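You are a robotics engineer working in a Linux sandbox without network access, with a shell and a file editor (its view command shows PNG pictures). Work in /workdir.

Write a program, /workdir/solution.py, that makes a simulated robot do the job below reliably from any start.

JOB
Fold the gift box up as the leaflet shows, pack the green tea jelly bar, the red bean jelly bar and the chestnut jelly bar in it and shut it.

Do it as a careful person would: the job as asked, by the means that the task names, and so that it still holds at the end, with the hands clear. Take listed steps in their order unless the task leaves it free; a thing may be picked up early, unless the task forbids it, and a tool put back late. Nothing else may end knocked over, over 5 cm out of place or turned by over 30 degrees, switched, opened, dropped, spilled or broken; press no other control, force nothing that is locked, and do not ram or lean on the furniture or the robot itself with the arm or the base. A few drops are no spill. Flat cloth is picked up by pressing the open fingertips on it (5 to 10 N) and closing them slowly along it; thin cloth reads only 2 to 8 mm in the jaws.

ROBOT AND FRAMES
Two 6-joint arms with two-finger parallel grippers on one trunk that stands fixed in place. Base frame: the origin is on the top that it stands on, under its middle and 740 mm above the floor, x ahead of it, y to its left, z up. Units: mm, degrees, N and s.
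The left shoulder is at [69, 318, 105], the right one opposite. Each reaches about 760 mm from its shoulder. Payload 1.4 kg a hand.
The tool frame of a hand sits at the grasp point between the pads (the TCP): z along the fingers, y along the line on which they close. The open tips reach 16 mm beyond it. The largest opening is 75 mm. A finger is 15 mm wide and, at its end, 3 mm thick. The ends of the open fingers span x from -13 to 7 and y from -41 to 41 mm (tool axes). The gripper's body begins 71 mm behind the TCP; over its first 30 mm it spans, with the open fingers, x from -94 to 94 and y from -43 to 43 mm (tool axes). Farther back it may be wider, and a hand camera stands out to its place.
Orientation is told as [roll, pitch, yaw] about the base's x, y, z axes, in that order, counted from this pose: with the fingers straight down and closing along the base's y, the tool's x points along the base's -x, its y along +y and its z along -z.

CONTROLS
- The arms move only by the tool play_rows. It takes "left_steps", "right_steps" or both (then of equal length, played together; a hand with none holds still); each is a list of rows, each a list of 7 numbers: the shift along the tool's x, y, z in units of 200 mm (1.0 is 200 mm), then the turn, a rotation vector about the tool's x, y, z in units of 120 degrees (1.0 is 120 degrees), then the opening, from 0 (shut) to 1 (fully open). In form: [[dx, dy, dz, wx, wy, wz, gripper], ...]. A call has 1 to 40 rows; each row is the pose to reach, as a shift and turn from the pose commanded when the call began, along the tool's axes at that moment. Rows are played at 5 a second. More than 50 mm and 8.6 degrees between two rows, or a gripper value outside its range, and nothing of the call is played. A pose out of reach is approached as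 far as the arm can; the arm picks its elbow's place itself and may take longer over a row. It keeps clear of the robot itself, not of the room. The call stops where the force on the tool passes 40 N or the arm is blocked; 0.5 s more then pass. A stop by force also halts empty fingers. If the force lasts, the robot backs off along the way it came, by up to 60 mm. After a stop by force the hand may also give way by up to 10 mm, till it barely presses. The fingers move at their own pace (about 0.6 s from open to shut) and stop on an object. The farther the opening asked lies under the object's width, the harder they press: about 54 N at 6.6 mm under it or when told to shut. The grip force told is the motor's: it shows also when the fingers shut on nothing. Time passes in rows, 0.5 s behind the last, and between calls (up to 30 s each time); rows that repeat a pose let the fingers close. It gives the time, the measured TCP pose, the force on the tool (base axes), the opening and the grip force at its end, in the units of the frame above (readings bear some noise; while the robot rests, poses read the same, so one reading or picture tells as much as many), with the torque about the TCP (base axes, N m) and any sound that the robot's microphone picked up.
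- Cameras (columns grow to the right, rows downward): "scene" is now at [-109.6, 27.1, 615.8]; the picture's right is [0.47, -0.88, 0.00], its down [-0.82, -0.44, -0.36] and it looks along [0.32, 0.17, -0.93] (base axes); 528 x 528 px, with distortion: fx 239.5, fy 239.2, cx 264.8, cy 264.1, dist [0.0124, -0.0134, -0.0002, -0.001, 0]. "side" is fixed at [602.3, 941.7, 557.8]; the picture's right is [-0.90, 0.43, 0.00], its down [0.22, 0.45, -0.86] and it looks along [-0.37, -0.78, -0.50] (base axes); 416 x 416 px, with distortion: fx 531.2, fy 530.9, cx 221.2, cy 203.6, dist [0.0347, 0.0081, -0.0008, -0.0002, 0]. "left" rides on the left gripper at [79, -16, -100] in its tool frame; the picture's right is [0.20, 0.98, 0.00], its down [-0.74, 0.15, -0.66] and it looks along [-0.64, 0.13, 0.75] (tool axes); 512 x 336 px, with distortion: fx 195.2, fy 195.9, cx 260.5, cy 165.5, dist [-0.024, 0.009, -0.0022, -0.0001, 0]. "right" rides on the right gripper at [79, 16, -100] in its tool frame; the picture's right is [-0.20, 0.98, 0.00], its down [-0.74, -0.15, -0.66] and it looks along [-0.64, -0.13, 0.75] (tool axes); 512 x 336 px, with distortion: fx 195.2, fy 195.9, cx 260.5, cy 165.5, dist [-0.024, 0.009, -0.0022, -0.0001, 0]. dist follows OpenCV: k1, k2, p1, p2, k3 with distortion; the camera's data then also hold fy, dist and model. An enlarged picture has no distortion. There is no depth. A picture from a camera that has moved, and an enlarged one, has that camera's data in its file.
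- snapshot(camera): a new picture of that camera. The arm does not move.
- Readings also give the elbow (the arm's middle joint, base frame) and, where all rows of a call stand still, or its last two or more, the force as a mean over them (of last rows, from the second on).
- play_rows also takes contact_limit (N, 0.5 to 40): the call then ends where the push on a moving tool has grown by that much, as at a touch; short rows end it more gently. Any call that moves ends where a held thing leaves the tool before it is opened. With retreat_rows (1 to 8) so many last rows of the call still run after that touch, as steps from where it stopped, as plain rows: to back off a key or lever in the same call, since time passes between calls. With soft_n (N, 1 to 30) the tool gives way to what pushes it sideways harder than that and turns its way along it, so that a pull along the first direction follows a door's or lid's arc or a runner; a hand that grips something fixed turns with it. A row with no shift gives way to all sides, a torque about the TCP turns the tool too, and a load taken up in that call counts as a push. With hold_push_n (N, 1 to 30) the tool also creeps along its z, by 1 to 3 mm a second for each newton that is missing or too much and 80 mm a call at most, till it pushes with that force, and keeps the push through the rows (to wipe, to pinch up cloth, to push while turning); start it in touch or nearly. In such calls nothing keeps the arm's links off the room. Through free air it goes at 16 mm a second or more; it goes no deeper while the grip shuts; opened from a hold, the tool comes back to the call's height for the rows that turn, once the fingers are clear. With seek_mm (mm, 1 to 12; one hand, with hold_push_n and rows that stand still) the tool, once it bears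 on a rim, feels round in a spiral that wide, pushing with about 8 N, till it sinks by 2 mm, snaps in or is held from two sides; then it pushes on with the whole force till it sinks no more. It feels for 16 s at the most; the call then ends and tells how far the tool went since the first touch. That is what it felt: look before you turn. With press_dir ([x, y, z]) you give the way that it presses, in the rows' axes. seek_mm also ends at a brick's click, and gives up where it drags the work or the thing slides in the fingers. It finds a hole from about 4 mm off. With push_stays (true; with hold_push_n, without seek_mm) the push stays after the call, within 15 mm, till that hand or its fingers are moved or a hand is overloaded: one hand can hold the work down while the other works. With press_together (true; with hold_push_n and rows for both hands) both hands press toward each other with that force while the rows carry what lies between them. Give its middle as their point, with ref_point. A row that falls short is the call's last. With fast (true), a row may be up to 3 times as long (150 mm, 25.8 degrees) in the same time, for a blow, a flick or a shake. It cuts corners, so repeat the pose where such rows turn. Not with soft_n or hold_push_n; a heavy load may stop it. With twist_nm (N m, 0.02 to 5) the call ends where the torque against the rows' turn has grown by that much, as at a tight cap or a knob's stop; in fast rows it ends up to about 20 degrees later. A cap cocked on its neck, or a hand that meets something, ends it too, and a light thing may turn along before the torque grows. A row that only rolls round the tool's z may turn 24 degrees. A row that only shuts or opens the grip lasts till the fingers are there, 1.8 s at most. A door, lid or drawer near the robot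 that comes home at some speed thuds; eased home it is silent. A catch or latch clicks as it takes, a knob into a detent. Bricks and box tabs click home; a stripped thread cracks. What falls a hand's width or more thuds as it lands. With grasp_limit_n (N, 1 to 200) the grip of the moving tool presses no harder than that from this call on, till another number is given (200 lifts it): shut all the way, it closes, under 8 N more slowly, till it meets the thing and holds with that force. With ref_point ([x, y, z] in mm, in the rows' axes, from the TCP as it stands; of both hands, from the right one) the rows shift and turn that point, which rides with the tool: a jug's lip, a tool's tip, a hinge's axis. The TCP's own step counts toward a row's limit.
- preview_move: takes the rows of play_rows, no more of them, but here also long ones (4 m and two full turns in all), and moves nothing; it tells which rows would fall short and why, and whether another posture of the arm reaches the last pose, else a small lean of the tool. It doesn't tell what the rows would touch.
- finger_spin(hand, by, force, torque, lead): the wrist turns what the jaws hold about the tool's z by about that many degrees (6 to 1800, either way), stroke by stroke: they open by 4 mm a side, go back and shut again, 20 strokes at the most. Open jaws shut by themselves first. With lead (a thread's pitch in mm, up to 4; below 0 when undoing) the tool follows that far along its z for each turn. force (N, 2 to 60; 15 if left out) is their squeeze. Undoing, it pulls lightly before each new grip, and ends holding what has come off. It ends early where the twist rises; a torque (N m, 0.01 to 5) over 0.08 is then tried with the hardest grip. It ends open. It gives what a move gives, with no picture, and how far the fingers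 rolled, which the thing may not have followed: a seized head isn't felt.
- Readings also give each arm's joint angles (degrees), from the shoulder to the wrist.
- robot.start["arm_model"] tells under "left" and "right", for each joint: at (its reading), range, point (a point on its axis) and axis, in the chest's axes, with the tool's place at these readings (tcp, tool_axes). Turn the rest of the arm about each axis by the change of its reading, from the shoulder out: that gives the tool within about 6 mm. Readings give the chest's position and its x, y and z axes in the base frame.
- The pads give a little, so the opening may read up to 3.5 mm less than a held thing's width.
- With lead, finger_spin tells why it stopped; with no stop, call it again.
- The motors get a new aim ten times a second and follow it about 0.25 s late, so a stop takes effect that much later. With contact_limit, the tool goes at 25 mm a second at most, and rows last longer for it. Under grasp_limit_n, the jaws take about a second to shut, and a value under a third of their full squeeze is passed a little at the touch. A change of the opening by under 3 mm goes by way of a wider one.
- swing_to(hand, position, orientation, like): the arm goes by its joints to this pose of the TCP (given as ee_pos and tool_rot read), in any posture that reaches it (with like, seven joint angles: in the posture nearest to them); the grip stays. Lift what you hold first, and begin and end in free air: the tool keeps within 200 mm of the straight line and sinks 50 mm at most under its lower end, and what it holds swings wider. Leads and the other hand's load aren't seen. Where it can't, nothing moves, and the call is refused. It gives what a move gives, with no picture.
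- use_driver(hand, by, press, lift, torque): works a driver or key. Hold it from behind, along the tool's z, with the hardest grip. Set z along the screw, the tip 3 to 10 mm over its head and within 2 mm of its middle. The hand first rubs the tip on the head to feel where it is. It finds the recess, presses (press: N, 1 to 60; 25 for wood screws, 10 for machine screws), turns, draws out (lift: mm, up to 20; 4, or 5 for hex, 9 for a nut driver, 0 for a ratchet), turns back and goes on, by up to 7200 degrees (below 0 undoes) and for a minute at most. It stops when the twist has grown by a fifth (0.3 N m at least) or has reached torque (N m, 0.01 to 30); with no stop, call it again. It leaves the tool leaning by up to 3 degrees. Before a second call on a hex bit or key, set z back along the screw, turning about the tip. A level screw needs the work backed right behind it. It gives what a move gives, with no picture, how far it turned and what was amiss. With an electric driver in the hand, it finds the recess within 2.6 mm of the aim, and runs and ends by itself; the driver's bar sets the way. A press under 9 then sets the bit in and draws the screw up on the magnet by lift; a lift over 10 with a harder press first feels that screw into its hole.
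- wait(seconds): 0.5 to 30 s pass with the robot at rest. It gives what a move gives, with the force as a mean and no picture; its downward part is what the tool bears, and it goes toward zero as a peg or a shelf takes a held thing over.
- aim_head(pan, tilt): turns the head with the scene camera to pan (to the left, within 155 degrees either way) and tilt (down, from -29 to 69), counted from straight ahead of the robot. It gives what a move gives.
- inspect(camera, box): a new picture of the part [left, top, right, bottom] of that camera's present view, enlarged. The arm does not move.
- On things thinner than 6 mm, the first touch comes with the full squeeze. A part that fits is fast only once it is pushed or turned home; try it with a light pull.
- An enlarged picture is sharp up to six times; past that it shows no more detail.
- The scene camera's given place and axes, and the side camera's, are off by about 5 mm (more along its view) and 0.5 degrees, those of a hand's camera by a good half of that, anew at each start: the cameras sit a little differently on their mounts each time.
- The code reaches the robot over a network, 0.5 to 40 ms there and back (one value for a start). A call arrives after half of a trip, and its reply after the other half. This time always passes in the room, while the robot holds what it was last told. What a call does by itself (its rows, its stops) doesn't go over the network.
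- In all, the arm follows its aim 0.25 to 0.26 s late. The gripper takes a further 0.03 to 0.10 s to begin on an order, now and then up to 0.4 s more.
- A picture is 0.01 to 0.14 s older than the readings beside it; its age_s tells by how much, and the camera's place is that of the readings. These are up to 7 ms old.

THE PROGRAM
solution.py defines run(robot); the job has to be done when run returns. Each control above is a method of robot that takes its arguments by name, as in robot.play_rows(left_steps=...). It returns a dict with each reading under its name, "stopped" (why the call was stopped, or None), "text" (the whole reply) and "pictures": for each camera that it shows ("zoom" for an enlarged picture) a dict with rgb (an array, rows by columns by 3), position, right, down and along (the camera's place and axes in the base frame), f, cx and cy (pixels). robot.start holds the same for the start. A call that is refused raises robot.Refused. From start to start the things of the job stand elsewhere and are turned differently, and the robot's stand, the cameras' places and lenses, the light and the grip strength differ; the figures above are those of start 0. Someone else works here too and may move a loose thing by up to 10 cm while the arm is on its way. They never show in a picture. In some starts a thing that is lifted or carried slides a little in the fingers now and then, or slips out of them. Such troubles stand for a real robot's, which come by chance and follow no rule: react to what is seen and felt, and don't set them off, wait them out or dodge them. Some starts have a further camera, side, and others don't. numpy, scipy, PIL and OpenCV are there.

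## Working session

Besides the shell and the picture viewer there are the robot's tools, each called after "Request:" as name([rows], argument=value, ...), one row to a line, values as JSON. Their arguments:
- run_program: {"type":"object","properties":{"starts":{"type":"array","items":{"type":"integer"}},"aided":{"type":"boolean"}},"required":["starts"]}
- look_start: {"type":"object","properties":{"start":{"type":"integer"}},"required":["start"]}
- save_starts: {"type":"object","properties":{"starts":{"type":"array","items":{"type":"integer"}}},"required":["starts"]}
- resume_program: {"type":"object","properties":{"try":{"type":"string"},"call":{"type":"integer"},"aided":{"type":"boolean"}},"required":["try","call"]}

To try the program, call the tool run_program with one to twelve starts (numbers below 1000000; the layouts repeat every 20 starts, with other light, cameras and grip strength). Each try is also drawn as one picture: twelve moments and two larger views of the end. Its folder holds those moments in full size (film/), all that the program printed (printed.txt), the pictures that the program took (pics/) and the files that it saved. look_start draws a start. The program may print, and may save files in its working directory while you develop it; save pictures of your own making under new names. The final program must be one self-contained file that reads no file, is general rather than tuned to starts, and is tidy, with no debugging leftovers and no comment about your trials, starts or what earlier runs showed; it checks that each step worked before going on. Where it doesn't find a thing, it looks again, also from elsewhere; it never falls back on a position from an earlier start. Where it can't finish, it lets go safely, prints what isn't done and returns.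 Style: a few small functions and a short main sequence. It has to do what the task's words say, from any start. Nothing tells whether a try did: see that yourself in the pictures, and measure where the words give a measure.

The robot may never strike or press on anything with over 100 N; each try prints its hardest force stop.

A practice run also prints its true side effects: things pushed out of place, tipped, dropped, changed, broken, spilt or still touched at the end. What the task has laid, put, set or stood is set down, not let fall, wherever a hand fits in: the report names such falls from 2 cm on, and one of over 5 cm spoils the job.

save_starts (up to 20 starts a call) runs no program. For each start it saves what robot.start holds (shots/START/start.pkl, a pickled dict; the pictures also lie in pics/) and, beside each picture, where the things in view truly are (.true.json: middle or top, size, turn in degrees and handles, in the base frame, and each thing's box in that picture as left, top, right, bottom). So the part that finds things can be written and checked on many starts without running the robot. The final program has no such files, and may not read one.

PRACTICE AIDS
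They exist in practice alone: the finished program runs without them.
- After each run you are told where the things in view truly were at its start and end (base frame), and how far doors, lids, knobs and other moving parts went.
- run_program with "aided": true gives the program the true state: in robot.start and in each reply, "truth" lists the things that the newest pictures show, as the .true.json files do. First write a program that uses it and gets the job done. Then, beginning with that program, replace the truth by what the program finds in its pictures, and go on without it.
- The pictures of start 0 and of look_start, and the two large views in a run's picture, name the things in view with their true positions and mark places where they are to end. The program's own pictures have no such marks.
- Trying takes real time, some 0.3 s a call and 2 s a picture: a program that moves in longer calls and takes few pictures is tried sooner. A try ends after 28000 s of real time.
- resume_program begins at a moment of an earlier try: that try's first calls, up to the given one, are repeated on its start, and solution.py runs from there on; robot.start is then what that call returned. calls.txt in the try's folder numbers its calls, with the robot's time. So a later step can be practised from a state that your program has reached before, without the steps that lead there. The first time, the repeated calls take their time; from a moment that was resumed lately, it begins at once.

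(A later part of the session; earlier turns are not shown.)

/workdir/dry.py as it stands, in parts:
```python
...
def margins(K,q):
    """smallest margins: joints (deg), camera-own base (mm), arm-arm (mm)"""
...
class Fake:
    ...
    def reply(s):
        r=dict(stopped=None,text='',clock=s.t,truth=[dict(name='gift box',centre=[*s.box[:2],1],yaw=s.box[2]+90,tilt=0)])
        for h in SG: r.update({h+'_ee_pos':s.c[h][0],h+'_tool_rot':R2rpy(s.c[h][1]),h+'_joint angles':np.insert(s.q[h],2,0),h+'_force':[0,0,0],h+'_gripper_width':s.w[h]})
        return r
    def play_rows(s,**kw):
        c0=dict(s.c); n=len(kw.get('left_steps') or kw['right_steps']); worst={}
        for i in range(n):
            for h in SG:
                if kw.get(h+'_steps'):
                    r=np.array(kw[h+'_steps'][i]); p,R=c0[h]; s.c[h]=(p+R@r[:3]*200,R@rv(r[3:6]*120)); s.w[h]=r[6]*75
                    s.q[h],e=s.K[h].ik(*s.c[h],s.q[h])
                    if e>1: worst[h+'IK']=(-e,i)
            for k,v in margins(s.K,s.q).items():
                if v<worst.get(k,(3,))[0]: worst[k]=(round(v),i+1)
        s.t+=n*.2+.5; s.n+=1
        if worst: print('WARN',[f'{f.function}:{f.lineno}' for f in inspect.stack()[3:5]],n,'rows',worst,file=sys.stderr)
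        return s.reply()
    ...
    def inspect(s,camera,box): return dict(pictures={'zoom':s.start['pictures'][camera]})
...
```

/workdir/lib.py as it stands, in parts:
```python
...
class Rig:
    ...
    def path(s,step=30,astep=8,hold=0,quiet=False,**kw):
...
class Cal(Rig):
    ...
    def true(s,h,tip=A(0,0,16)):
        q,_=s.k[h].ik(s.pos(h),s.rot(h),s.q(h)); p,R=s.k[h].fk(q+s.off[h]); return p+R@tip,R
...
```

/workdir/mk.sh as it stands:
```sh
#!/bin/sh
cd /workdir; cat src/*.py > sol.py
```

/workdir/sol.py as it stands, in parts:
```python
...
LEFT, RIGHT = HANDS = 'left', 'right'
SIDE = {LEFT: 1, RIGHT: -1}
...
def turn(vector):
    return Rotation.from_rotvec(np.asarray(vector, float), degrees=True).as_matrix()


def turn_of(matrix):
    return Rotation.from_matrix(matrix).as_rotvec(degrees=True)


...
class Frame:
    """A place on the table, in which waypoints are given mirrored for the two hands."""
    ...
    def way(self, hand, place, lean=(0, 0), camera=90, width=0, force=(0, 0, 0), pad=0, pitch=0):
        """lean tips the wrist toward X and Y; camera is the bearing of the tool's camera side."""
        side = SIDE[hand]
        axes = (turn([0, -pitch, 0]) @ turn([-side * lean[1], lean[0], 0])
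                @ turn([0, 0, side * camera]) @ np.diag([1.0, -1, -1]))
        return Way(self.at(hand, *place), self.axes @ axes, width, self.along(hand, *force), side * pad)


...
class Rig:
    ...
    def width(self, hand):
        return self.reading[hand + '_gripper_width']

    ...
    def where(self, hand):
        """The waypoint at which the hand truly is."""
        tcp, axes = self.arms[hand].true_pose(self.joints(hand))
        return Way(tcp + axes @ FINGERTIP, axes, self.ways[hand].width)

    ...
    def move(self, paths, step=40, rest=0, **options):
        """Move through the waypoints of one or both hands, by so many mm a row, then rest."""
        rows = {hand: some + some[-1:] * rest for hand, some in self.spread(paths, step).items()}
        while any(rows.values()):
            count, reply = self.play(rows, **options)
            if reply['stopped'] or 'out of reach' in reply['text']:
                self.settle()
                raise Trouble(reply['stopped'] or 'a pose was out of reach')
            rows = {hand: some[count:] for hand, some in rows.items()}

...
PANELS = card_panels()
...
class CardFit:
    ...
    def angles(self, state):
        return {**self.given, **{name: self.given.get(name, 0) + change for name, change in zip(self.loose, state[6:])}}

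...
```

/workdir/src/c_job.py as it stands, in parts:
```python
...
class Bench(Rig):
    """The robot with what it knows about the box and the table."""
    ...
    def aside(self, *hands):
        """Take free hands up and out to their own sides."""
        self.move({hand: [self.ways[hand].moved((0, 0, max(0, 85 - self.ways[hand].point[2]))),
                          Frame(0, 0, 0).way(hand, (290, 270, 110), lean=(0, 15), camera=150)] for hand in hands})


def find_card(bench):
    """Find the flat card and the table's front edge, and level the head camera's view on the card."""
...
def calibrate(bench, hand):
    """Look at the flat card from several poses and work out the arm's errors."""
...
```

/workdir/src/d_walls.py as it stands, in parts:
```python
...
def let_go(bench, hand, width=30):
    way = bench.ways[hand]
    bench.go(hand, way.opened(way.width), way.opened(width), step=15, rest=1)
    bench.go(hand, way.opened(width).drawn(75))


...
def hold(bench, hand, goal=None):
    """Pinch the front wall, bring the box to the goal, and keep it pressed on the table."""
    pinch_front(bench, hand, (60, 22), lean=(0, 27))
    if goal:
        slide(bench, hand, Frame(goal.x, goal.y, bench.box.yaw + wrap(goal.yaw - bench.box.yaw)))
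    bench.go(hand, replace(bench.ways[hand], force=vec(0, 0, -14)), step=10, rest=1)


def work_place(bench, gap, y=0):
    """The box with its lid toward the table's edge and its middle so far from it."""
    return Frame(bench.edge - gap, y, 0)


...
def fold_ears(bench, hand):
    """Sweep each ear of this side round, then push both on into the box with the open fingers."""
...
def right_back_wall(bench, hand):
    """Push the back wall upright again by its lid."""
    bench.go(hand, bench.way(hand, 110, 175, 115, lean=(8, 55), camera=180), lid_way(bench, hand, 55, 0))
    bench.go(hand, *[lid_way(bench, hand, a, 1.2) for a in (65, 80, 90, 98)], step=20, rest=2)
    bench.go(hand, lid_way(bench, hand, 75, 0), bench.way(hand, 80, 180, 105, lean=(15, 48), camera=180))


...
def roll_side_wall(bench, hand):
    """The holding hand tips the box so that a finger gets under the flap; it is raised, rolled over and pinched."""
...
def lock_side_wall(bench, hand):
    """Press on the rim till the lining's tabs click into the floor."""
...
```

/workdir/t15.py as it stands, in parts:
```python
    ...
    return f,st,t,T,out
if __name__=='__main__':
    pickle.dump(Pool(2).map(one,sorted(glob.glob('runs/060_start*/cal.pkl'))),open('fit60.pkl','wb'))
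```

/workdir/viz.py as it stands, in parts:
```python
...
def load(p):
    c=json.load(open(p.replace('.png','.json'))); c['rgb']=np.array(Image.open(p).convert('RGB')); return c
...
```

```bash
cd /workdir; sed -n '126,154p;167p;230,231p;246,257p;289,297p;310,347p' steps.py; cat mv.py
```

```text
def tilted(g,h,w,phi):
    """w turned with the box about the bottom edge on h's own side"""
    B=g.box; Q=B.R@rv([-SG[h]*phi,0,0])@B.R.T; c=B.o+B.R@A(0,SG[h]*95.5,0)
    return Way(c+Q@(w.p-c),Q@w.R,w.w,w.F if phi==0 else (0,0,0),w.pad)
def grabfront(g,h):
    W=lambda z,w,F=0: g.box.way(h,-57,60+(z-22)*.15,z,(0,25),90,w,(0,0,-F))
    g.go(**{h:[W(85,40),W(22,40)]}); g.go(**{h:[W(22,0)]},hold=2); g.go(**{h:[W(22,0,14)]},step=10,hold=1); g.rep('grab',h)
def restore(g,h):
    B=g.box; w=lidway(g,h,55,0); out=B.way(h,110,175,115,(8,55),180)
    g.go(**{h:[out,w]}); g.rep('out',h)
    g.go(**{h:[lidway(g,h,a,1.2) for a in (65,80,90,98)]},step=20,hold=2); g.rep('back',h)
    g.go(**{h:[lidway(g,h,75,0),B.way(h,80,180,105,(15,48),180)]}); g.rep('rest',h)
def side(g,h):
    o=OTHER[h]; B=g.box; w0=g.way[o]; U=lambda Y,z: B.way(h,0,Y,z,(0,54),180,0,pad=-1)
    g.go(**{h:[U(235,60),U(228,7)],o:[w0.but(F=(0,0,0)),tilted(g,o,w0,9)]},hold=1); g.rep('tilt',h,o); look(g,'side',200)
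    g.go(**{h:[U(188,7)]},step=20)
    g.go(**{h:[U(186,12),raiseway(g,h,15)],o:[w0.but(F=(0,0,0)),w0]},step=10,hold=1); g.rep('down',h,o)
    g.go(**{h:[raiseway(g,h,a) for a in (30,45,60)]},step=15); g.rep('raise',h)
    g.go(**{h:[raiseway(g,h,a) for a in (75,88,100)]},step=15,hold=1); g.rep('raise',h)
    g.go(**{h:[rollway(g,h,f) for f in (35,50,70,90,105,120,135,150,165)]},step=12,hold=1); g.rep('roll',h)
    g.go(**{h:[rollway(g,h,180),g.box.way(h,-10,93,11,(-24,2),180,0)]},step=8,hold=3); g.rep('pinch',h)
def letgo(g,h):
    w=g.way[h]; w=Way(w.p,w.R,w.w,pad=0); g.go(**{h:[w,w.but(w=30)]},step=15,hold=1); g.go(**{h:[w.but(-w.R[:,2]*70,w=30)]})
def click(g,h):
    W=lambda z,F=0: g.box.way(h,-10,92,z,(-5,0),90,0,(0,0,-F))
    g.go(**{h:[W(85),W(60)]}); g.go(**{h:[W(52,2),W(50,16)]},step=8,hold=2); g.rep('click',h); g.go(**{h:[W(56),W(85)]},step=15)
def onlid(phi,s,d,t=0):
    """(X,z) of a point s along the lid and d in front of it, lid closed by phi"""
    c,n=cs(phi); return 57-s*n-d*c,52.5+s*c-d*n
def along(w,d,**k): return w.but(-w.R[:,2]*d,F=(0,0,0),**k)
def lidpose(g,h,phi,s,d,Y,lam,ly,w=0,pad=0,F=(0,0,0)):
    X,z=onlid(phi,s,d); w_=g.box.way(h,X,Y,z,w=w,pad=pad,F=F); w_.R=g.box.R@rv([0,-lam,0])@orient(0,ly*SG[h],90*SG[h]); return w_
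def wingway(g,h,a,s=36,d=27):
    c,n=cs(a); I=lambda *v: np.interp(a,[-20,20,55,85,120,150,180],v); t=I(8,7,6,5,4,2,1)
    X,z=onlid(I(0,10,7,2,-4,-2,0),s,d*n-t*c); N=I(0,2.5,3,3,3,2,0)
    return g.box.way(h,X,88+d*c+t*n,z,(I(8,5,0,-3,-3,-2,0),I(55,55,62,70,70,70,70)),I(180,170,130,92,90,90,90),I(0,0,0,44,44,28,0),(-N*c,-N*n,0),-1)
def wing(g,h):
    B=g.box; w=wingway(g,h,-20); out=w.but(B.R@A(0,SG[h]*60,20))
    g.go(**{h:[out,w]})
    for As in ((0,20,40,55,70,85),(100,120,135,150)):
        g.go(**{h:[wingway(g,h,a) for a in As]},step=14); g.rep(f'wing{As[-1]}',h)
    g.go(**{h:[wingway(g,h,a) for a in (165,180)]},step=10,hold=5); g.rep('pinch',h)
    w=wingway(g,h,85).but(F=(0,0,0))
    g.go(**{h:[wingway(g,h,a).but(F=(0,0,0)) for a in (150,120)]+[w,along(w,70)]},step=20); g.rep('rest',h)
def lidang(g):
    g.zoom('scene',g.box.o+g.box.R@A(80,0,110),70); T=g.T(); t=T.get('lid') or next(T[n] for n in ('Llidwing','Rlidwing') if n in T and T[n]['now']<20); c=g.box.local(L,np.array(t['centre'])); g.rep('lid')
    return np.degrees(np.arctan2(57-c[0],c[2]-52.5))
def forkway(g,h,phi,s,d,w,F=0):
    c,n=cs(phi); return lidpose(g,h,phi,s,d,15+(s-80)*.6,phi,52,w,-1,(F*n,0,-F*c))
def fork(g,h,phi):
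    W=lambda *a: forkway(g,h,phi,*a)
    g.go(**{h:[along(W(135,30,60),30).but(g.box.R@A(0,SG[h]*60,-20)),W(132,28,60)]}); g.go(**{h:[W(108,32,58),W(92,28,50)]},step=14); g.rep('fork',h)
    g.go(**{h:[W(80,18,38),W(80,2,0)]},step=12,hold=2); g.rep('pinch',h)
def tuckway(g,h,phi,th,w=0,Y=15,r=28):
    c,n=cs(th); return lidpose(g,h,phi,109.5+r*c,r*n,Y,phi+th,38,w)
def tuck(g,h):
    w=tuckway(g,h,-2,4,56); g.go(**{h:[along(w,70).but(g.box.R@A(0,SG[h]*70,-25)),along(w,40),w]}); g.go(**{h:[w.but(w=0)]},hold=2); g.rep('grip',h)
    g.go(**{h:[tuckway(g,h,*a) for a in ((-8,30),(-18,60),(-30,90),(-42,118),(-52,137))]},step=15,hold=10); g.rep('bent',h)
    g.go(**{h:[tuckway(g,h,*a) for a in ((-40,112),(-30,90),(-21,73))]},step=20); g.rep('back',h)
    w=g.way[h].but(w=34); g.go(**{h:[w]},hold=1); g.go(**{h:[along(w,50)]}); g.rep('rest',h)
def nest(g,h,phi,th,up=0,gap=0,N=3.5,r=30,ly=45):
    """near finger on the tuck, far finger on the lid"""
    c,n=cs(th); lam=np.interp(phi,[-25,15,75],[-8,-10,36]); s,d=110.5+r*c+1.5*n,r*n-1.5*c; lc,ln=cs(lam-phi); tc,tn=cs(phi+th); pc,pn=cs(phi); M=1.3*(phi>10)
    return lidpose(g,h,phi,s+(5+up)*lc,d+(5+up)*ln,5,lam,ly,(d+1.5)/lc+gap,-1,(-N*tc-M*pc,0,-N*tn-M*pn))
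def shut(g,h,phi):
    B=g.box; o=OTHER[h]; w=nest(g,h,phi,73,22,25,0)
    g.go(**{h:[w.but(B.R@A(-30,SG[h]*30,15)),w]})
    g.go(**{h:[nest(g,h,phi,73,0,22,.5),nest(g,h,phi+10,84,0,18,2),nest(g,h,phi+20,98,0,12),nest(g,h,5,110,0,6)]},step=12); g.rep('hook',h); look(g,'side',170)
    letgo(g,o); P=lambda X,Y,z,F=0: B.way(o,X,Y,z,(4,58),180,0,(-F,0,0))
    g.go(**{h:[nest(g,h,15,114)],o:[B.way(o,0,190,90,(0,35),150),P(80,140,50),P(76,30,26),P(60,25,24,2)]}); g.rep('stop',h,o)
    for As in ((28,40),(50,58),(66,75)):
        g.go(**{h:[nest(g,h,a,116) for a in As]},step=12); g.rep(f'shut{As[-1]}',h,o); look(g,'side',170)
    far=lambda phi,w,lam,N: lidpose(g,h,phi,82,-5,5,lam,40,w,1,(0,0,-N))
    w=g.way[h]; g.way[h]=Way(w.p+w.R@A(0,SG[h]*w.w,0),w.R,w.w,w.F,SG[h])
    g.go(**{h:[far(78,55,30,1.5),far(85,64,22,2),far(91,66,18,4)]},step=10,hold=2); g.rep('home',h); look(g,'side',170); g.call('wait',seconds=6)
    g.go(**{h:[along(g.way[h],60)],o:[P(76,30,26),P(80,140,50)]},step=20); g.call('wait',seconds=5); g.rep('rest',h); look(g,'side',170)
def shift(g,h,d):
    w=g.way[h]; u=w.but(F=(0,0,0)); g.go(**{h:[u,u.but(d),w.but(d)]},step=15,hold=1)
def shut(g,h,phi):
    B=g.box; o=OTHER[h]; w=nest(g,h,phi,73,22,25,0)
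    g.go(**{h:[w.but(B.R@A(-30,SG[h]*30,15)),w]})
    g.go(**{h:[nest(g,h,phi,73,0,22,.5),nest(g,h,phi+10,84,0,18,2),nest(g,h,phi+20,98,0,12),nest(g,h,5,110,0,6)]},step=12); g.rep('hook',h)
    letgo(g,o); P=lambda X,Y,z,F=0: B.way(o,X,Y+15,z,(6,56),182,0,(0,0,-F))
    g.go(**{h:[nest(g,h,12,112)],o:[B.way(o,0,190,90,(0,35),150),P(85,140,50),P(82,15,16),P(68,10,12)]}); g.go(**{o:[P(67,10,4),P(67,10,2,10)]},step=10,hold=1); g.rep('stop',h,o)
    for As in ((28,40),(50,58),(66,75)):
        g.go(**{h:[nest(g,h,a,114) for a in As]},step=12); g.rep(f'shut{As[-1]}',h,o); look(g,'side',170)
    far=lambda phi,w,lam,N: lidpose(g,h,phi,76,-5,5,lam,40,w,1,(0,0,-N))
    w=g.way[h]; g.way[h]=Way(w.p+w.R@A(0,SG[h]*w.w,0),w.R,w.w,w.F,SG[h])
    g.go(**{h:[far(76,42,15,1.5),far(79,62,6,2)]},step=10); g.rep('open',h)
    g.go(**{h:[far(85,70,4,2),far(91,70,4,4)]},step=10,hold=2); g.rep('home',h); look(g,'side',170); g.call('wait',seconds=6)
    g.go(**{h:[along(g.way[h],60)],o:[P(67,10,6),P(82,15,16),P(85,140,50)]},step=20); g.call('wait',seconds=15); g.rep('rest',h); look(g,'side',170)
import numpy as np, pickle
from lib import rv,logR,A,rpy2R,project,short,OFF0,KP
from kin import Kin
np.set_printoptions(precision=1,suppress=True,linewidth=200)
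L,R='left','right'; SG={L:1,R:-1}; OTHER={L:R,R:L}
TIP=A(-3,0,16)
def Rz(a): return rv([0,0,a])
def orient(lx,ly,cam): return rv([-ly,lx,0])@Rz(cam)@np.diag([1.,-1,-1])
class Way:
    def __init__(s,p,R,w=0,F=(0,0,0),pad=0): s.p=np.array(p,float); s.R=R; s.w=w; s.F=np.array(F,float); s.pad=pad; s.t=TIP+A(0,pad*w/2,0)
    def mix(a,b,t): return Way(a.p+(b.p-a.p)*t,a.R@rv(logR(a.R.T@b.R)*t),a.w+(b.w-a.w)*t,a.F+(b.F-a.F)*t,a.pad+(b.pad-a.pad)*t)
    def but(s,dp=(0,0,0),F=None,w=None): return Way(s.p+dp,s.R,s.w if w is None else w,s.F if F is None else F,s.pad)
class Frame:
    def __init__(s,x,y,yaw,z=0): s.o=A(x,y,z); s.R=Rz(yaw); s.yaw=yaw
    def way(s,h,X,Y,z,lean=(0,0),cam=90,w=0,F=(0,0,0),pad=0):
        m=SG[h]; return Way(s.o+s.R@A(X,m*Y,z),s.R@orient(lean[0],m*lean[1],m*cam),w,s.R@A(F[0],m*F[1],F[2]),m*pad)
    def local(s,h,p,point=True): return s.R.T@(p-s.o*point)*A(1,SG[h],1)
class G:
    def __init__(s,robot,off=OFF0,at=None):
        s.robot=robot; s.r=dict(robot.start); s.cams=dict(robot.start.get('pictures',{})); s.off=off
        st=pickle.load(open('/workdir/shots/0/start.pkl','rb')); s.k={h:Kin(st,h) for h in (L,R)}
        s.cmd={}; s.way={}; s.box=Frame(0,0,0); s.sounds=[]; s.strict=True
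        for h in (L,R): s.sync(h)
        if at:
            s.cmd,s.way=pickle.load(open(f'/workdir/runs/{at[0]}_start0/st{at[1]}.pkl','rb'))
        s.n=at[1] if at else 0
    def sync(s,h):
        s.cmd[h]=(np.array(s.r[h+'_ee_pos']),rpy2R(s.r[h+'_tool_rot'])); p,Rm=s.true(h)
        s.way[h]=Way(p,Rm,s.way[h].w if h in s.way else s.r[h+'_gripper_width'])
    def q(s,h):
        return s.k[h].ik(np.array(s.r[h+'_ee_pos']),rpy2R(s.r[h+'_tool_rot']),np.array(s.r[h+'_joint angles'])[[0,1,3,4,5,6]])[0]
    def true(s,h,pad=0):
        p,Rm=s.k[h].fk(s.q(h)+s.off[h]); return p+Rm@(TIP+A(0,pad*s.r[h+'_gripper_width']/2,0)),Rm
    def tip(s,h): return s.box.local(h,s.true(h,s.way[h].pad)[0])
    def aim(s,h,w,q0):
        k=s.k[h]; q,e=k.ik(w.p-w.R@w.t,w.R,q0)
        qc=q+np.degrees(k.jac(q)[2].T@np.r_[w.F,np.cross(w.R@w.t,w.F)]/1000/KP)-s.off[h]
        if e>1 or k.margin(qc).min()<0: print('IK!',h,w.p,qc,round(e))
        return k.fk(qc),q
    def call(s,name,**kw):
        x=getattr(s.robot,name)(**kw); s.n+=1; s.r.update(x); s.save(); return x
    def go(s,step=40,astep=8,hold=0,**kw):
        W={h:[s.way[h]]+list(kw.pop(h)) for h in (L,R) if h in kw}; rows={h:[] for h in W}; q={h:s.q(h) for h in W}
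        N=max(map(len,W.values()))
        for h in W: W[h]+=[W[h][-1]]*(N-len(W[h]))
        for i in range(1,N):
            ends={h:(rows[h][-1][1] if rows[h] else s.cmd[h],s.aim(h,w[i],q[h])[0]) for h,w in W.items()}
            n=int(np.ceil(max(max(.1,(np.linalg.norm(w[i].p-w[i-1].p)+np.linalg.norm(w[i].t-w[i-1].t)+2*np.linalg.norm(w[i].F-w[i-1].F))/step,abs(w[i].w-w[i-1].w)/step,np.linalg.norm(ends[h][1][0]-ends[h][0][0])/45,np.linalg.norm(logR(ends[h][0][1].T@ends[h][1][1]))/min(astep,7.5)) for h,w in W.items())))
            while True:
                seg={h:[(x,s.aim(h,x,q[h])) for x in (w[i-1].mix(w[i],k/n) for k in range(1,n+1))] for h,w in W.items()}
                cc={h:[ends[h][0]]+[c for _,(c,_) in seg[h]] for h in W}
                if all(np.linalg.norm(a[0]-b[0])<49 and np.linalg.norm(logR(a[1].T@b[1]))<8.4 for h in W for a,b in zip(cc[h],cc[h][1:])): break
                n+=1
                if n>60: raise RuntimeError('jump')
            for h in W: rows[h]+=[(x,c) for x,(c,_) in seg[h]]; q[h]=seg[h][-1][1][1]
        for h in W: rows[h]+=[rows[h][-1]]*hold
        N=len(next(iter(rows.values()))); i=0
        while i<N:
            n=min(40,N-i)
            while any(np.linalg.norm(logR(s.cmd[h][1].T@c[1]))>110 for h in W for _,c in rows[h][i:i+n]): n-=1
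            args={}
            for h in W:
                p0,R0=s.cmd[h]
                args[h+'_steps']=[[float(v) for v in (*(R0.T@(p-p0)/200),*(logR(R0.T@Rm)/120),min(1,max(0,x.w/75)))] for x,(p,Rm) in rows[h][i:i+n]]
            x=s.call('play_rows',**args,**kw); i+=n
            for h in W: s.way[h],s.cmd[h]=rows[h][i-1]
            bad=[l for l in x['text'].split('\n') if 'reach' in l or 'sound' in l or 'heard' in l or 'click' in l]
            if bad or x['stopped']: print('!!',bad,x['stopped'])
            fail=x['stopped'] or any('reach' in b for b in bad)
            if fail:
                for h in W: s.sync(h)
            pickle.dump((s.cmd,s.way),open(f'st{s.n}.pkl','wb'))
            if fail:
                if s.strict: s.rep('STOP',L,R); raise SystemError('stop')
                return False
        return True
    def snap(s,name):
        s.cams[name]=s.call('snapshot',camera=name)['pictures'][name]; s.save(); return s.cams[name]
    def save(s): pickle.dump((s.cmd,s.way),open(f'st{s.n}.pkl','wb'))
    def zoom(s,name,P,half):
        if name not in s.cams: s.snap(name)
        c=s.cams[name]; u=project(c,P); k=half*c['f']/((np.array(P)-c['position'])@c['along']); H,W=c['rgb'].shape[:2]
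        k=min(k,H/2-1); u=np.clip(u,k,[W-k,H-k])
        x=s.call('inspect',camera=name,box=[int(u[0]-k),int(u[1]-k),int(u[0]+k),int(u[1]+k)]); s.save(); return x['pictures']['zoom']
    def T(s): return {short(t['name']):t for t in s.r.get('truth',[])}
    def ang(s,n): return s.T().get(n,{}).get('now',-99)
    def tbox(s,near=0):
        t=s.T().get('giftbox')
        if t: s.box=Frame(*t['centre'][:2],(t['yaw']-90-near+90)%180-90+near)
        return s.box
    def rep(s,tag,*hs):
        T=s.T(); t=T.get('giftbox'); 
        print(f"#{s.n} {tag}:",*[f"{h[0]} tip{s.tip(h).round()} F{s.box.local(h,np.array(s.r[h+'_force']),0).round()}"+(f" w{s.r[h+'_gripper_width']:.0f}" if s.r[h+'_gripper_width']>1 else '')+(f" g{s.r.get(h+'_grip_force',0):.0f}" if s.r.get(h+'_grip_force',0)>1 else '') for h in hs],
          f"box({t['centre'][0]:.0f},{t['centre'][1]:.0f},{t['centre'][2]:.0f}|{t['yaw']-90:.0f},{t['tilt']})" if t else '',*[f"{n}={t['now']:.0f}" for n,t in sorted(T.items()) if abs(t.get('now',0))>2 and not('ear' in n and 86<t['now']<92)])
```

```bash
cd /workdir; ls runs | tail -15; for r in 053 054 055 056 057 058 059; do echo == $r; ls runs/${r}_start0 | tr '\n' ' '; done; cat runs/059_start0/printed.txt | cut -c1-220 | tail -40; python3 -c "
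import pickle;s=pickle.load(open('shots/0/start.pkl','rb'));print(s.keys())"; cat shots/0/pics/000_scene.true.json | head -c 2500
```

```text
051_start0
052_start0
053_start0
054_start0
055_start0
056_start0
057_start0
058_start0
059_start0
060_start1
060_start11
060_start19
060_start2
060_start5
060_start9
== 053
calls.txt film film.png pics printed.txt solution.py st172.pkl st173.pkl == 054
calls.txt film film.png pics printed.txt solution.py st172.pkl st173.pkl st174.pkl st175.pkl st176.pkl st177.pkl st178.pkl st179.pkl st180.pkl st181.pkl st182.pkl st183.pkl st184.pkl st185.pkl st186.pkl st187.pkl st188.pkl st189.pkl st190.pkl st191.pkl st192.pkl st193.pkl st194.pkl st195.pkl st196.pkl st197.pkl == 055
calls.txt film film.png pics printed.txt solution.py st193.pkl st194.pkl st195.pkl st196.pkl st197.pkl st198.pkl st199.pkl st200.pkl st201.pkl st202.pkl st203.pkl st204.pkl st205.pkl st206.pkl st207.pkl st208.pkl st209.pkl st210.pkl st211.pkl st212.pkl st213.pkl st214.pkl st215.pkl st216.pkl st217.pkl st218.pkl st219.pkl st220.pkl st221.pkl st222.pkl st223.pkl st224.pkl st225.pkl st226.pkl st227.pkl st228.pkl st229.pkl st230.pkl st231.pkl == 056
calls.txt film film.png pics printed.txt solution.py st218.pkl st219.pkl st220.pkl st221.pkl st222.pkl st223.pkl st224.pkl st225.pkl st226.pkl st227.pkl st228.pkl st229.pkl st230.pkl == 057
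calls.txt film film.png pics printed.txt solution.py st189.pkl st190.pkl st191.pkl st192.pkl st193.pkl st194.pkl st195.pkl st196.pkl st197.pkl st198.pkl st199.pkl st200.pkl st201.pkl st202.pkl st203.pkl st204.pkl st205.pkl st206.pkl st207.pkl st208.pkl st209.pkl st210.pkl st211.pkl st212.pkl == 058
calls.txt film film.png pics printed.txt solution.py st189.pkl st190.pkl st191.pkl st192.pkl st193.pkl st194.pkl st195.pkl st196.pkl st197.pkl st198.pkl st199.pkl st200.pkl st201.pkl st202.pkl st203.pkl st204.pkl st205.pkl st206.pkl st207.pkl st208.pkl st209.pkl st210.pkl st211.pkl st212.pkl st213.pkl st214.pkl == 059
calls.txt film film.png pics printed.txt solution.py st197.pkl st198.pkl st199.pkl st200.pkl st201.pkl st202.pkl st203.pkl st204.pkl st205.pkl st206.pkl st207.pkl st208.pkl st209.pkl st210.pkl st211.pkl st212.pkl st213.pkl st214.pkl st215.pkl st216.pkl st217.pkl #199 hook: l tip[ 30.  10. 155.] F[ 1. -1.  2.] w37 box(259,-42,1|-181,0) Linner=90 Llidwing=95 Louter=89 Lwalltop=89 Rlidwing=94 back=84 front=88 lid=3 tuckflap=110
#203 stop: l tip[ 15.  11. 148.] F[0. 0. 1.] w32 g1 r tip[ 67.  29. -10.] F[1. 1. 8.] g42 box(259,-42,1|-181,0) Linner=90 Llidwing=95 Louter=89 Lwalltop=89 Rlidwing=94 Rwalltop=89 back=84 lid=16 tuckflap=112
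#204 shut40: l tip[-17.   9. 122.] F[0. 0. 2.] w34 g1 r tip[ 67.  29. -10.] F[2. 1. 8.] g42 box(257,-42,1|-180,0) Linner=90 Llidwing=95 Louter=89 Lwalltop=89 Rlidwing=94 Rwalltop=89 back=84 lid=36 tuckflap=117
#207 shut58: l tip[-29.   8.  99.] F[0. 0. 1.] w35 g1 r tip[ 67.  29. -10.] F[-0.  1.  7.] g42 box(257,-44,1|-180,0) Linner=90 Llidwing=95 Louter=89 Lwalltop=89 Rlidwing=94 Rwalltop=89 back=84 front=88 lid=50 tuckflap=12
#209 shut75: l tip[-36.   6.  72.] F[ 0. -1.  2.] w38 g1 r tip[ 67.  29. -10.] F[-0.  1.  8.] g42 box(262,-45,1|-180,0) Linner=91 Llidwing=95 Louter=89 Lwalltop=89 Rlidwing=94 Rwalltop=89 back=84 front=88 lid=65 tuckflap
#211 open: l tip[-15.   9.  76.] F[-1.  1.  0.] w62 box(258,-44,1|-179,0) Linner=91 Llidwing=95 Louter=89 Lwalltop=89 Rlidwing=94 Rwalltop=89 back=84 front=88 lid=81 tuckflap=92
#212 home: l tip[-22.  14.  54.] F[ 0. -0.  3.] w71 box(252,-38,1|-179,0) Linner=91 Llidwing=94 Louter=89 Rinner=90 Rlidwing=94 Rwalltop=89 back=84 front=88 lid=98 tuckflap=81
#216 rest: l tip[-21.  45. 106.] F[ 1.  0. -0.] w71 box(250,-34,1|-179,0) Llidwing=94 Louter=89 Lwalltop=89 Rinner=90 Rlidwing=94 Router=89 Rwalltop=89 front=88 lid=95 tuckflap=84
dict_keys(['stopped', 'text', 'clock', 'left_ee_pos', 'left_tool_rot', 'left_force', 'left_moment', 'left_gripper_width', 'left_grip_force', 'left_joint angles', 'left_elbow', 'right_ee_pos', 'right_tool_rot', 'right_force', 'right_moment', 'right_gripper_width', 'right_grip_force', 'right_joint angles', 'right_elbow', 'chest position', 'chest axes', 'head pan, tilt', 'pictures', 'arm_model'])
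{"time_s": 0.0, "things": [{"name": "gift box", "centre": [205.0, 98.0, 1.0], "size": [191.0, 112.0, 2.0], "yaw": 85.0, "tilt": 0, "foot_top_z": [0.0, 2.0], "box": [257, 212, 334, 274]}, {"name": "green tea jelly bar", "centre": [217.0, 413.0, 13.0], "size": [82.0, 30.0, 18.0], "yaw": 3.0, "tilt": 0, "foot_top_z": [4.0, 22.0], "box": [193, 179, 216, 206]}, {"name": "gift box inside", "top": [201.0, 98.0, 2.0], "size": [152.0, 86.0], "yaw": 85.0}, {"name": "red bean jelly bar", "centre": [217.0, 485.0, 13.0], "size": [82.0, 30.0, 18.0], "yaw": -4.0, "tilt": 0, "foot_top_z": [4.0, 22.0], "box": [182, 170, 198, 189]}, {"name": "chestnut jelly bar", "centre": [217.0, 557.0, 13.0], "size": [82.0, 30.0, 18.0], "yaw": 2.0, "tilt": 0, "foot_top_z": [4.0, 22.0]}, {"name": "sweets tray", "centre": [217.0, 485.0, 6.0], "size": [140.0, 240.0, 12.0], "yaw": 0.0, "tilt": 0, "foot_top_z": [0.0, 12.0], "box": [143, 155, 229, 215]}, {"name": "gift box left front ear", "centre": [275.0, -26.0, 1.0], "handles": [[270.0, -46.0, 1.0]], "moves": "turns", "axis": [-1.0, 0.09, 0.0], "pivot": [280.0, -2.0, 1.0], "now": -0.0, "shut_open": [90.0, 0.0], "box": [334, 230, 356, 251]}, {"name": "gift box left inner wall", "centre": [190.0, -80.0, 1.0], "handles": [[189.0, -97.0, 1.0]], "moves": "turns", "axis": [-1.0, 0.09, 0.0], "pivot": [192.0, -54.0, 1.0], "now": 0.0, "shut_open": [90.0, 0.0], "box": [334, 254, 368, 293]}, {"name": "gift box left wall top", "centre": [192.0, -52.0, 1.0], "moves": "turns", "axis": [-1.0, 0.09, 0.0], "pivot": [193.0, -49.0, 1.0], "now": 0.0, "shut_open": [90.0, 0.0], "box": [333, 253, 352, 284]}, {"name": "gift box left outer wall", "centre": [195.0, -24.0, 1.0], "moves": "turns", "axis": [-1.0, 0.09, 0.0], "pivot": [197.0, 2.0, 1.0], "now": -0.0, "shut_open": [90.0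, 0.0], "box": [316, 243, 351, 284]}, {"name": "gift box right inner wall", "centre": [221.0, 275.0, 1.0], "handles": [[222.0, 293.0, 1.0]], "moves": "turns", "axis": [1.0, -0.09, 0.0], "pivot": [218.0, 250.0, 1.0], "now": 0.0, "shut_open": [90.0, 0.0], "box": [229, 196, 261, 229]}, {"name": "gift box right wall top", "centre": [218.0, 248.0, 1.0], "moves": "turns", "axis": [1.0, -0.09, 0.0], "pivot": [218.0, 245.0, 1.0], "now": 0.0, "shut_open": [90.0, 0.0], "box": [242, 203, 263, 230]}, {"name": "gift box left back ear", "centre": [115.0, -13.0, 1.0], "handles": [[117.0, -32.0, 1.0]], "moves": "turns", "axis": [-1.0, 0.09, 0.0], "pivot": [115.0, 12.0, 1.0], "now": 0.0, "shut_open": [90.0, 
```

```bash
cd /workdir; for r in 057 058 059; do echo == $r; cat runs/${r}_start0/solution.py; done; cat runs/060_start1/calls.txt | head -8; sed -n 1,60p lib.py | grep -n "def short" -A6; python3 - <<'E'
import json
for s in range(20):
    import glob
    T={}
    for f in glob.glob(f'shots/{s}/pics/*.true.json'):
        for t in json.load(open(f))['things']: T[t['name']]=t
    b=T['gift box']
    print(s,'box',b['centre'][:2],b['yaw'],'tray',T.get('sweets tray',{}).get('centre'),T.get('sweets tray',{}).get('yaw'),[(n[0],t['centre'][:2],t['yaw']) for n,t in T.items() if 'jelly' in n], [n for n in T if 'gift' not in n and 'jelly' not in n and 'tray' not in n])
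E
```

```text
== 057
import sys; sys.path.insert(0,'/workdir')
from steps import *
def run(robot):
    g=G(robot,at=('049',188)); g.snap('scene'); B=g.tbox(); tuck(g,L); shut(g,L,-23)
== 058
import sys; sys.path.insert(0,'/workdir')
from steps import *
def run(robot):
    g=G(robot,at=('049',188)); shift(g,R,A(-22,-5,0)); g.snap('scene'); B=g.tbox(); tuck(g,L); shut(g,L,-23)
== 059
import sys; sys.path.insert(0,'/workdir')
from steps import *
def run(robot):
    g=G(robot,at=('058',196)); g.snap('scene'); B=g.tbox(); shut(g,L,-23)
1 1.5 s aim_head
2 2.6 s play_rows
3 2.6 s snapshot
4 2.7 s inspect
5 4.7 s play_rows
6 4.7 s snapshot
7 4.8 s snapshot
8 6.8 s play_rows
19:def short(n): return n.replace('gift box ','').replace('left ','R').replace('right ','L').replace(' wall','').replace(' ','')
20-class Rig:
21-    def __init__(s,robot):
22-        s.robot=robot; s.r=robot.start; s.cams=dict(robot.start['pictures'])
23-        s.cmd={h:(s.pos(h),s.rot(h),min(1,s.r[h+'_gripper_width']/75)) for h in HANDS}
24-    def pos(s,h): return np.array(s.r[h+'_ee_pos'])
25-    def rot(s,h): return rpy2R(s.r[h+'_tool_rot'])
0 box [205.0, 98.0] 85.0 tray [217.0, 485.0, 6.0] 0.0 [('g', [217.0, 413.0], 3.0), ('r', [217.0, 485.0], -4.0), ('c', [217.0, 557.0], 2.0)] []
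1 box [209.0, 67.0] 89.0 tray [215.0, 534.0, 6.0] -176.0 [('g', [210.0, 605.0], -173.0), ('r', [215.0, 534.0], -180.0), ('c', [220.0, 462.0], -174.0)] []
2 box [185.0, 75.0] 112.0 tray [118.0, 493.0, 6.0] 66.0 [('g', [184.0, 463.0], 69.0), ('r', [118.0, 493.0], 62.0), ('c', [53.0, 522.0], 68.0)] []
3 box [183.0, 92.0] 86.0 tray [130.0, 501.0, 6.0] 12.0 [('g', [146.0, 431.0], 15.0), ('r', [130.0, 501.0], 8.0), ('c', [115.0, 571.0], 14.0)] []
4 box [198.0, 107.0] 108.0 tray [151.0, 501.0, 6.0] -134.0 [('g', [100.0, 551.0], -131.0), ('r', [151.0, 501.0], -138.0), ('c', [203.0, 451.0], -132.0)] []
5 box [185.0, 85.0] 86.0 tray [233.0, 445.0, 6.0] 173.0 [('g', [242.0, 516.0], 176.0), ('r', [233.0, 445.0], 169.0), ('c', [224.0, 374.0], 175.0)] ['lotus root dish']
6 box [186.0, 120.0] 73.0 tray [196.0, 502.0, 6.0] 152.0 [('g', [230.0, 565.0], 155.0), ('r', [196.0, 502.0], 148.0), ('c', [161.0, 439.0], 154.0)] []
7 box [207.0, 104.0] 105.0 tray [187.0, 460.0, 6.0] -96.0 [('g', [115.0, 468.0], -93.0), ('r', [187.0, 460.0], -100.0), ('c', [259.0, 452.0], -94.0)] []
8 box [195.0, 65.0] 78.0 tray [210.0, 441.0, 6.0] 10.0 [('g', [222.0, 370.0], 13.0), ('r', [210.0, 441.0], 6.0), ('c', [198.0, 512.0], 12.0)] []
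9 box [174.0, 103.0] 62.0 tray [130.0, 456.0, 6.0] -98.0 [('g', [59.0, 466.0], -95.0), ('r', [130.0, 456.0], -102.0), ('c', [201.0, 446.0], -96.0)] []
10 box [208.0, 73.0] 68.0 tray [224.0, 469.0, 6.0] -177.0 [('g', [220.0, 541.0], -174.0), ('r', [224.0, 469.0], 179.0), ('c', [228.0, 397.0], -175.0)] []
11 box [201.0, 118.0] 109.0 tray [153.0, 477.0, 6.0] -106.0 [('g', [83.0, 497.0], -103.0), ('r', [153.0, 477.0], -110.0), ('c', [222.0, 458.0], -104.0)] []
12 box [205.0, 58.0] 67.0 tray [182.0, 480.0, 6.0] -8.0 [('g', [173.0, 409.0], -5.0), ('r', [182.0, 480.0], -12.0), ('c', [192.0, 551.0], -6.0)] []
13 box [209.0, 112.0] 79.0 tray [213.0, 457.0, 6.0] 7.0 [('g', [222.0, 386.0], 10.0), ('r', [213.0, 457.0], 3.0), ('c', [203.0, 529.0], 9.0)] ['lotus root dish']
14 box [190.0, 88.0] 64.0 tray [121.0, 507.0, 6.0] 118.0 [('g', [184.0, 541.0], 121.0), ('r', [121.0, 507.0], 114.0), ('c', [57.0, 474.0], 120.0)] []
15 box [191.0, 112.0] 107.0 tray [141.0, 501.0, 6.0] -80.0 [('g', [71.0, 489.0], -77.0), ('r', [141.0, 501.0], -84.0), ('c', [212.0, 513.0], -78.0)] []
16 box [207.0, 135.0] 80.0 tray [218.0, 491.0, 6.0] -10.0 [('g', [205.0, 420.0], -7.0), ('r', [218.0, 491.0], -14.0), ('c', [230.0, 562.0], -8.0)] []
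17 box [204.0, 113.0] 92.0 tray [206.0, 477.0, 6.0] 7.0 [('g', [214.0, 406.0], 10.0), ('r', [206.0, 477.0], 3.0), ('c', [198.0, 549.0], 9.0)] []
18 box [179.0, 59.0] 63.0 tray [175.0, 507.0, 6.0] 2.0 [('g', [177.0, 435.0], 5.0), ('r', [175.0, 507.0], -2.0), ('c', [172.0, 578.0], 4.0)] []
19 box [151.0, -131.0] 104.0 tray [120.0, 162.0, 6.0] 94.0 [('g', [192.0, 168.0], 97.0), ('r', [120.0, 162.0], 90.0), ('c', [49.0, 157.0], 96.0)] []
```

```bash
cd /workdir; cat > src/g_run.py <<'E'


# ---------------------------------------------------------------- the job

def prepare(bench):
    find_card(bench)
    for hand in HANDS:
        calibrate(bench, hand)


def fold_all_ears(bench):
    hold(bench, RIGHT, work_place(bench, 72))
    fold_ears(bench, LEFT)
    let_go(bench, RIGHT)
    bench.aside(RIGHT)
    hold(bench, LEFT)
    fold_ears(bench, RIGHT)


def first_side(bench):
    right_back_wall(bench, RIGHT)
    print('snapped', roll_side_wall(bench, RIGHT))
    bench.aside(RIGHT)
    bench.look(front=5, back=5, lid=5, right_side=8)
    lock_side_wall(bench, RIGHT)
    let_go(bench, LEFT)
    bench.aside(*HANDS)
    bench.look(front=5, back=5, lid=5, right_side=8)


def second_side(bench):
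    hold(bench, RIGHT, work_place(bench, 72))
    print('snapped', roll_side_wall(bench, LEFT))
    bench.aside(LEFT)
    bench.look(front=5, back=5, lid=5, left_side=8)
    lock_side_wall(bench, LEFT)
    let_go(bench, RIGHT)
    bench.aside(*HANDS)
    bench.look(front=5, back=5, lid=5, left_side=8)


STEPS = [prepare, fold_front_wall, turn_round, fold_back_wall, fold_all_ears, first_side, second_side]
E
cat > dev.py <<'E'
"""dev wrapper: logs truth against vision, saves states and looks; resumes by clock"""
import sys,glob,pickle,os,time,traceback,shutil
import numpy as np
import sol
from sol import *
np.set_printoptions(precision=1,suppress=True,linewidth=200)
def name(n):
    n=n.replace('gift box ','')
    for a,b in (('outer wall','side'),('wall top','rim'),('inner wall','lining'),('lid wing','wing'),('tuck flap','tuck'),(' wall','')): n=n.replace(a,b)
    return n
def sh(n): return n.replace('left ','L').replace('right ','R').replace('front ear','fe').replace('back ear','be').replace('lining','lin')
class Dev(Bench):
    n=0; gauge=None; cheat=False; known=None; step=''
    def call(s,control,**kw):
        r=super().call(control,**kw); s.n+=1
        if r['stopped']: print(f'  !#{s.n}',r['stopped'][:90])
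        for l in r['text'].splitlines():
            if 'heard' in l or 'out of reach' in l: print(f'  !#{s.n}',l[:110])
        if s.known is None: s.known={}
        s.fresh={name(t['name']):t for t in r.get('truth',[])} or getattr(s,'fresh',{}); s.known.update(s.fresh)
        return r
    def tbox(s):
        t=s.known.get('gift box')
        if not t: return None
        f=Frame(*t['centre'][:2],s.box.yaw+(t['yaw']+90-s.box.yaw+90)%180-90)
        if s.gauge is None: s.gauge=(s.box.x-f.x,s.box.y-f.y,0); print('gauge',np.array(s.gauge),'yaw',round(s.box.yaw-f.yaw,1),'edge',s.edge)
        return Frame(f.x+s.gauge[0],f.y+s.gauge[1],f.yaw)
    def tang(s): return {n:t['now'] for n,t in s.known.items() if 'now' in t}
    def zoom(s,*a):
        s.last=super().zoom(*a); return s.last
    def look(s,**loose):
        prior=s.box,dict(s.angles); t0=time.process_time()
        try: super().look(**loose); ok=''
        except Trouble as e:
            ok='FAILED'
            if not s.cheat: raise
        t=s.tbox(); A=s.tang()
        pickle.dump(dict(picture=s.last.picture,levelling=s.levelling,prior=prior,loose=loose,box=t,angles=A,fresh=list(s.fresh),step=s.step,tilt=s.known.get('gift box',{}).get('tilt')),open(f'look{s.n:03d}.pkl','wb'))
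        ns=[n.replace('_',' ') for n in loose]
        print(f' #{s.n} look{ok} ({s.box.x:.0f},{s.box.y:.0f},{s.box.yaw:.0f})',f'err({s.box.x-t.x:.0f},{s.box.y-t.y:.0f},{s.box.yaw-t.yaw:.0f})' if t else '',*[f"{sh(n)}={s.angles.get(n,0):.0f}"+(f"/{A[n]:.0f}" if n in s.fresh else '') for n in ns if n in PANELS])
        if s.cheat and t: s.box=t; s.angles.update(A)
    def rep(s,tag,*hands):
        t=s.tbox() if s.gauge else None; f=t or s.box; T=s.known.get('gift box',{})
        def tip(h):
            w=s.where(h); p=w.point+w.axes[:,1]*s.ways[h].pad*s.width(h)/2
            return f"{h[0]}{(f.axes.T@(p-f.origin)*(1,SIDE[h],1)).round()} F{(f.axes.T@s.reading[h+'_force']*(1,SIDE[h],1)).round()}"+(f' w{s.width(h):.0f}' if s.width(h)>1 else '')
        print(f" #{s.n} {tag}",*map(tip,hands),f"box({t.x:.0f},{t.y:.0f},{t.yaw:.0f}|{T['tilt']})" if t else '',*[f"{sh(n)}={t['now']:.0f}" for n,t in sorted(s.fresh.items()) if abs(t.get('now',0))>2.5 and not('ear' in n and 86<t['now']<92)])
    def save(s,index):
        state={k:v for k,v in s.__dict__.items() if k not in('robot','last')}
        pickle.dump((index,state),open(f"st_{s.reading['clock']:.1f}.pkl",'wb'))
def run(robot,stop=99,cheat=False,steps=None,source='*',first=None):
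    steps=steps or sol.STEPS; index=0; shutil.copy('/workdir/sol.py','sol_used.py')
    if robot.start['clock']>0.5:
        c=robot.start['clock']; fs=[f for f in sorted(glob.glob(f'/workdir/runs/{source}/st_*.pkl')) if abs(float(f.split('st_')[-1][:-4])-c)<.15]
        index,state=pickle.load(open(fs[-1],'rb')); b=Dev.__new__(Dev); b.__dict__.update(state); b.robot=robot; print('from',fs[-1],len(fs))
        if first is not None: index=first
    else: b=Dev(robot)
    b.cheat=cheat
    for i in range(index,min(stop,len(steps))):
        b.step=steps[i].__name__; b.save(i); print(f"== {i} {b.step} (call {b.n}, {b.reading['clock']:.0f} s)")
        try: steps[i](b)
        except (Trouble,robot.Refused) as e:
            print('TROUBLE',e,[f'{f.name}:{f.lineno}' for f in traceback.extract_tb(e.__traceback__)[1:4]]); b.rep('at',*HANDS); return
        if b.gauge is None: b.tbox()
    b.save(i+1); print(f"== end (call {b.n}, {b.reading['clock']:.0f} s) clicks {b.clicks}")
E
cat > dry2.py <<'E'
"""dry run of sol.STEPS: python3 dry2.py start..."""
import sys,os,io,contextlib,json,glob,inspect,pickle
import numpy as np, dry, sol
from sol import *
class Fake(dry.Fake):
    def play_rows(s,**kw):
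        c0=dict(s.c); n=len(kw.get('left_steps') or kw['right_steps']); worst={}; prev={h:np.zeros(7) for h in HANDS}
        for i in range(n):
            for h in HANDS:
                if kw.get(h+'_steps'):
                    r=np.array(kw[h+'_steps'][i]); p,R=c0[h]; s.c[h]=(p+R@r[:3]*200,R@turn(r[3:6]*120)); s.w[h]=r[6]*75
                    if np.linalg.norm(r[:3]-prev[h][:3])*200>50 or np.linalg.norm(turn_of(turn(prev[h][3:6]*120).T@turn(r[3:6]*120)))>8.6 or not 0<=r[6]<=1: worst['JUMP']=(0,i+1)
                    prev[h]=r; s.q[h],e=s.K[h].ik(*s.c[h],s.q[h])
                    if e>1: worst[h+'IK']=(-round(e),i)
            for k,v in dry.margins(s.K,s.q).items():
                if v<worst.get(k,(3,))[0]: worst[k]=(round(v),i+1)
        s.t+=n*.2+.5; s.n+=1
        if worst: print(' WARN',[f'{f.function}:{f.lineno}' for f in inspect.stack()[3:7] if f.function not in('go','move','<module>','main')][:3],n,'rows',worst)
        return s.reply()
def main(start,first=0):
    T={t['name']:t for f in glob.glob(f'/workdir/shots/{start}/pics/*.true.json') for t in json.load(open(f))['things']}; t=T['gift box']
    def find(b):
        b.move({hand: [Frame(0, 0, 0).way(hand, (350, 330, 105), camera=180)] for hand in HANDS})
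        b.box=Frame(*t['centre'][:2],t['yaw']+90); b.edge=290 if start==19 else 340; b.T=T
    sol.find_card=find; sol.fit_errors=lambda *a:(np.zeros(15),8); Bench.look=lambda s,**k:None
    f=Fake([0,0,0],start=start); b=Bench(f)
    if os.path.exists('/workdir/dryhook.py'): exec(open('/workdir/dryhook.py').read(),dict(sol=sol,T=T,b=b,f=f,np=np))
    for st in sol.STEPS:
        try: st(b)
        except Trouble as e: print('TROUBLE',st.__name__,e)
        if '-t' in sys.argv: print(st.__name__,round(f.t))
    print('start',start,'sim s',round(f.t),'calls',f.n)
if __name__=='__main__':
    for s in sys.argv[1:]:
        if s.isdigit(): main(int(s))
E
./mk.sh; python3 dry2.py 0 -t; python3 dry2.py 2 9 16
```

```text
Traceback (most recent call last):
  File "/workdir/dry2.py", line 35, in <module>
    if s.isdigit(): main(int(s))
                    ~~~~^^^^^^^^
  File "/workdir/dry2.py", line 26, in main
    f=Fake([0,0,0],start=start); b=Bench(f)
                                   ~~~~~^^^
  File "/workdir/sol.py", line 467, in __init__
    self.overview = self.call('snapshot', camera='scene')['pictures']['scene']
                    ~~~~~~~~~^^^^^^^^^^^^^^^^^^^^^^^^^^^^
  File "/workdir/sol.py", line 175, in call
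    self.clicks += sum(line.count('click') for line in reply['text'].splitlines() if 'heard' in line)
                                                       ~~~~~^^^^^^^^
KeyError: 'text'
Traceback (most recent call last):
  File "/workdir/dry2.py", line 35, in <module>
    if s.isdigit(): main(int(s))
                    ~~~~^^^^^^^^
  File "/workdir/dry2.py", line 26, in main
    f=Fake([0,0,0],start=start); b=Bench(f)
                                   ~~~~~^^^
  File "/workdir/sol.py", line 467, in __init__
    self.overview = self.call('snapshot', camera='scene')['pictures']['scene']
                    ~~~~~~~~~^^^^^^^^^^^^^^^^^^^^^^^^^^^^
  File "/workdir/sol.py", line 175, in call
    self.clicks += sum(line.count('click') for line in reply['text'].splitlines() if 'heard' in line)
                                                       ~~~~~^^^^^^^^
KeyError: 'text'
```

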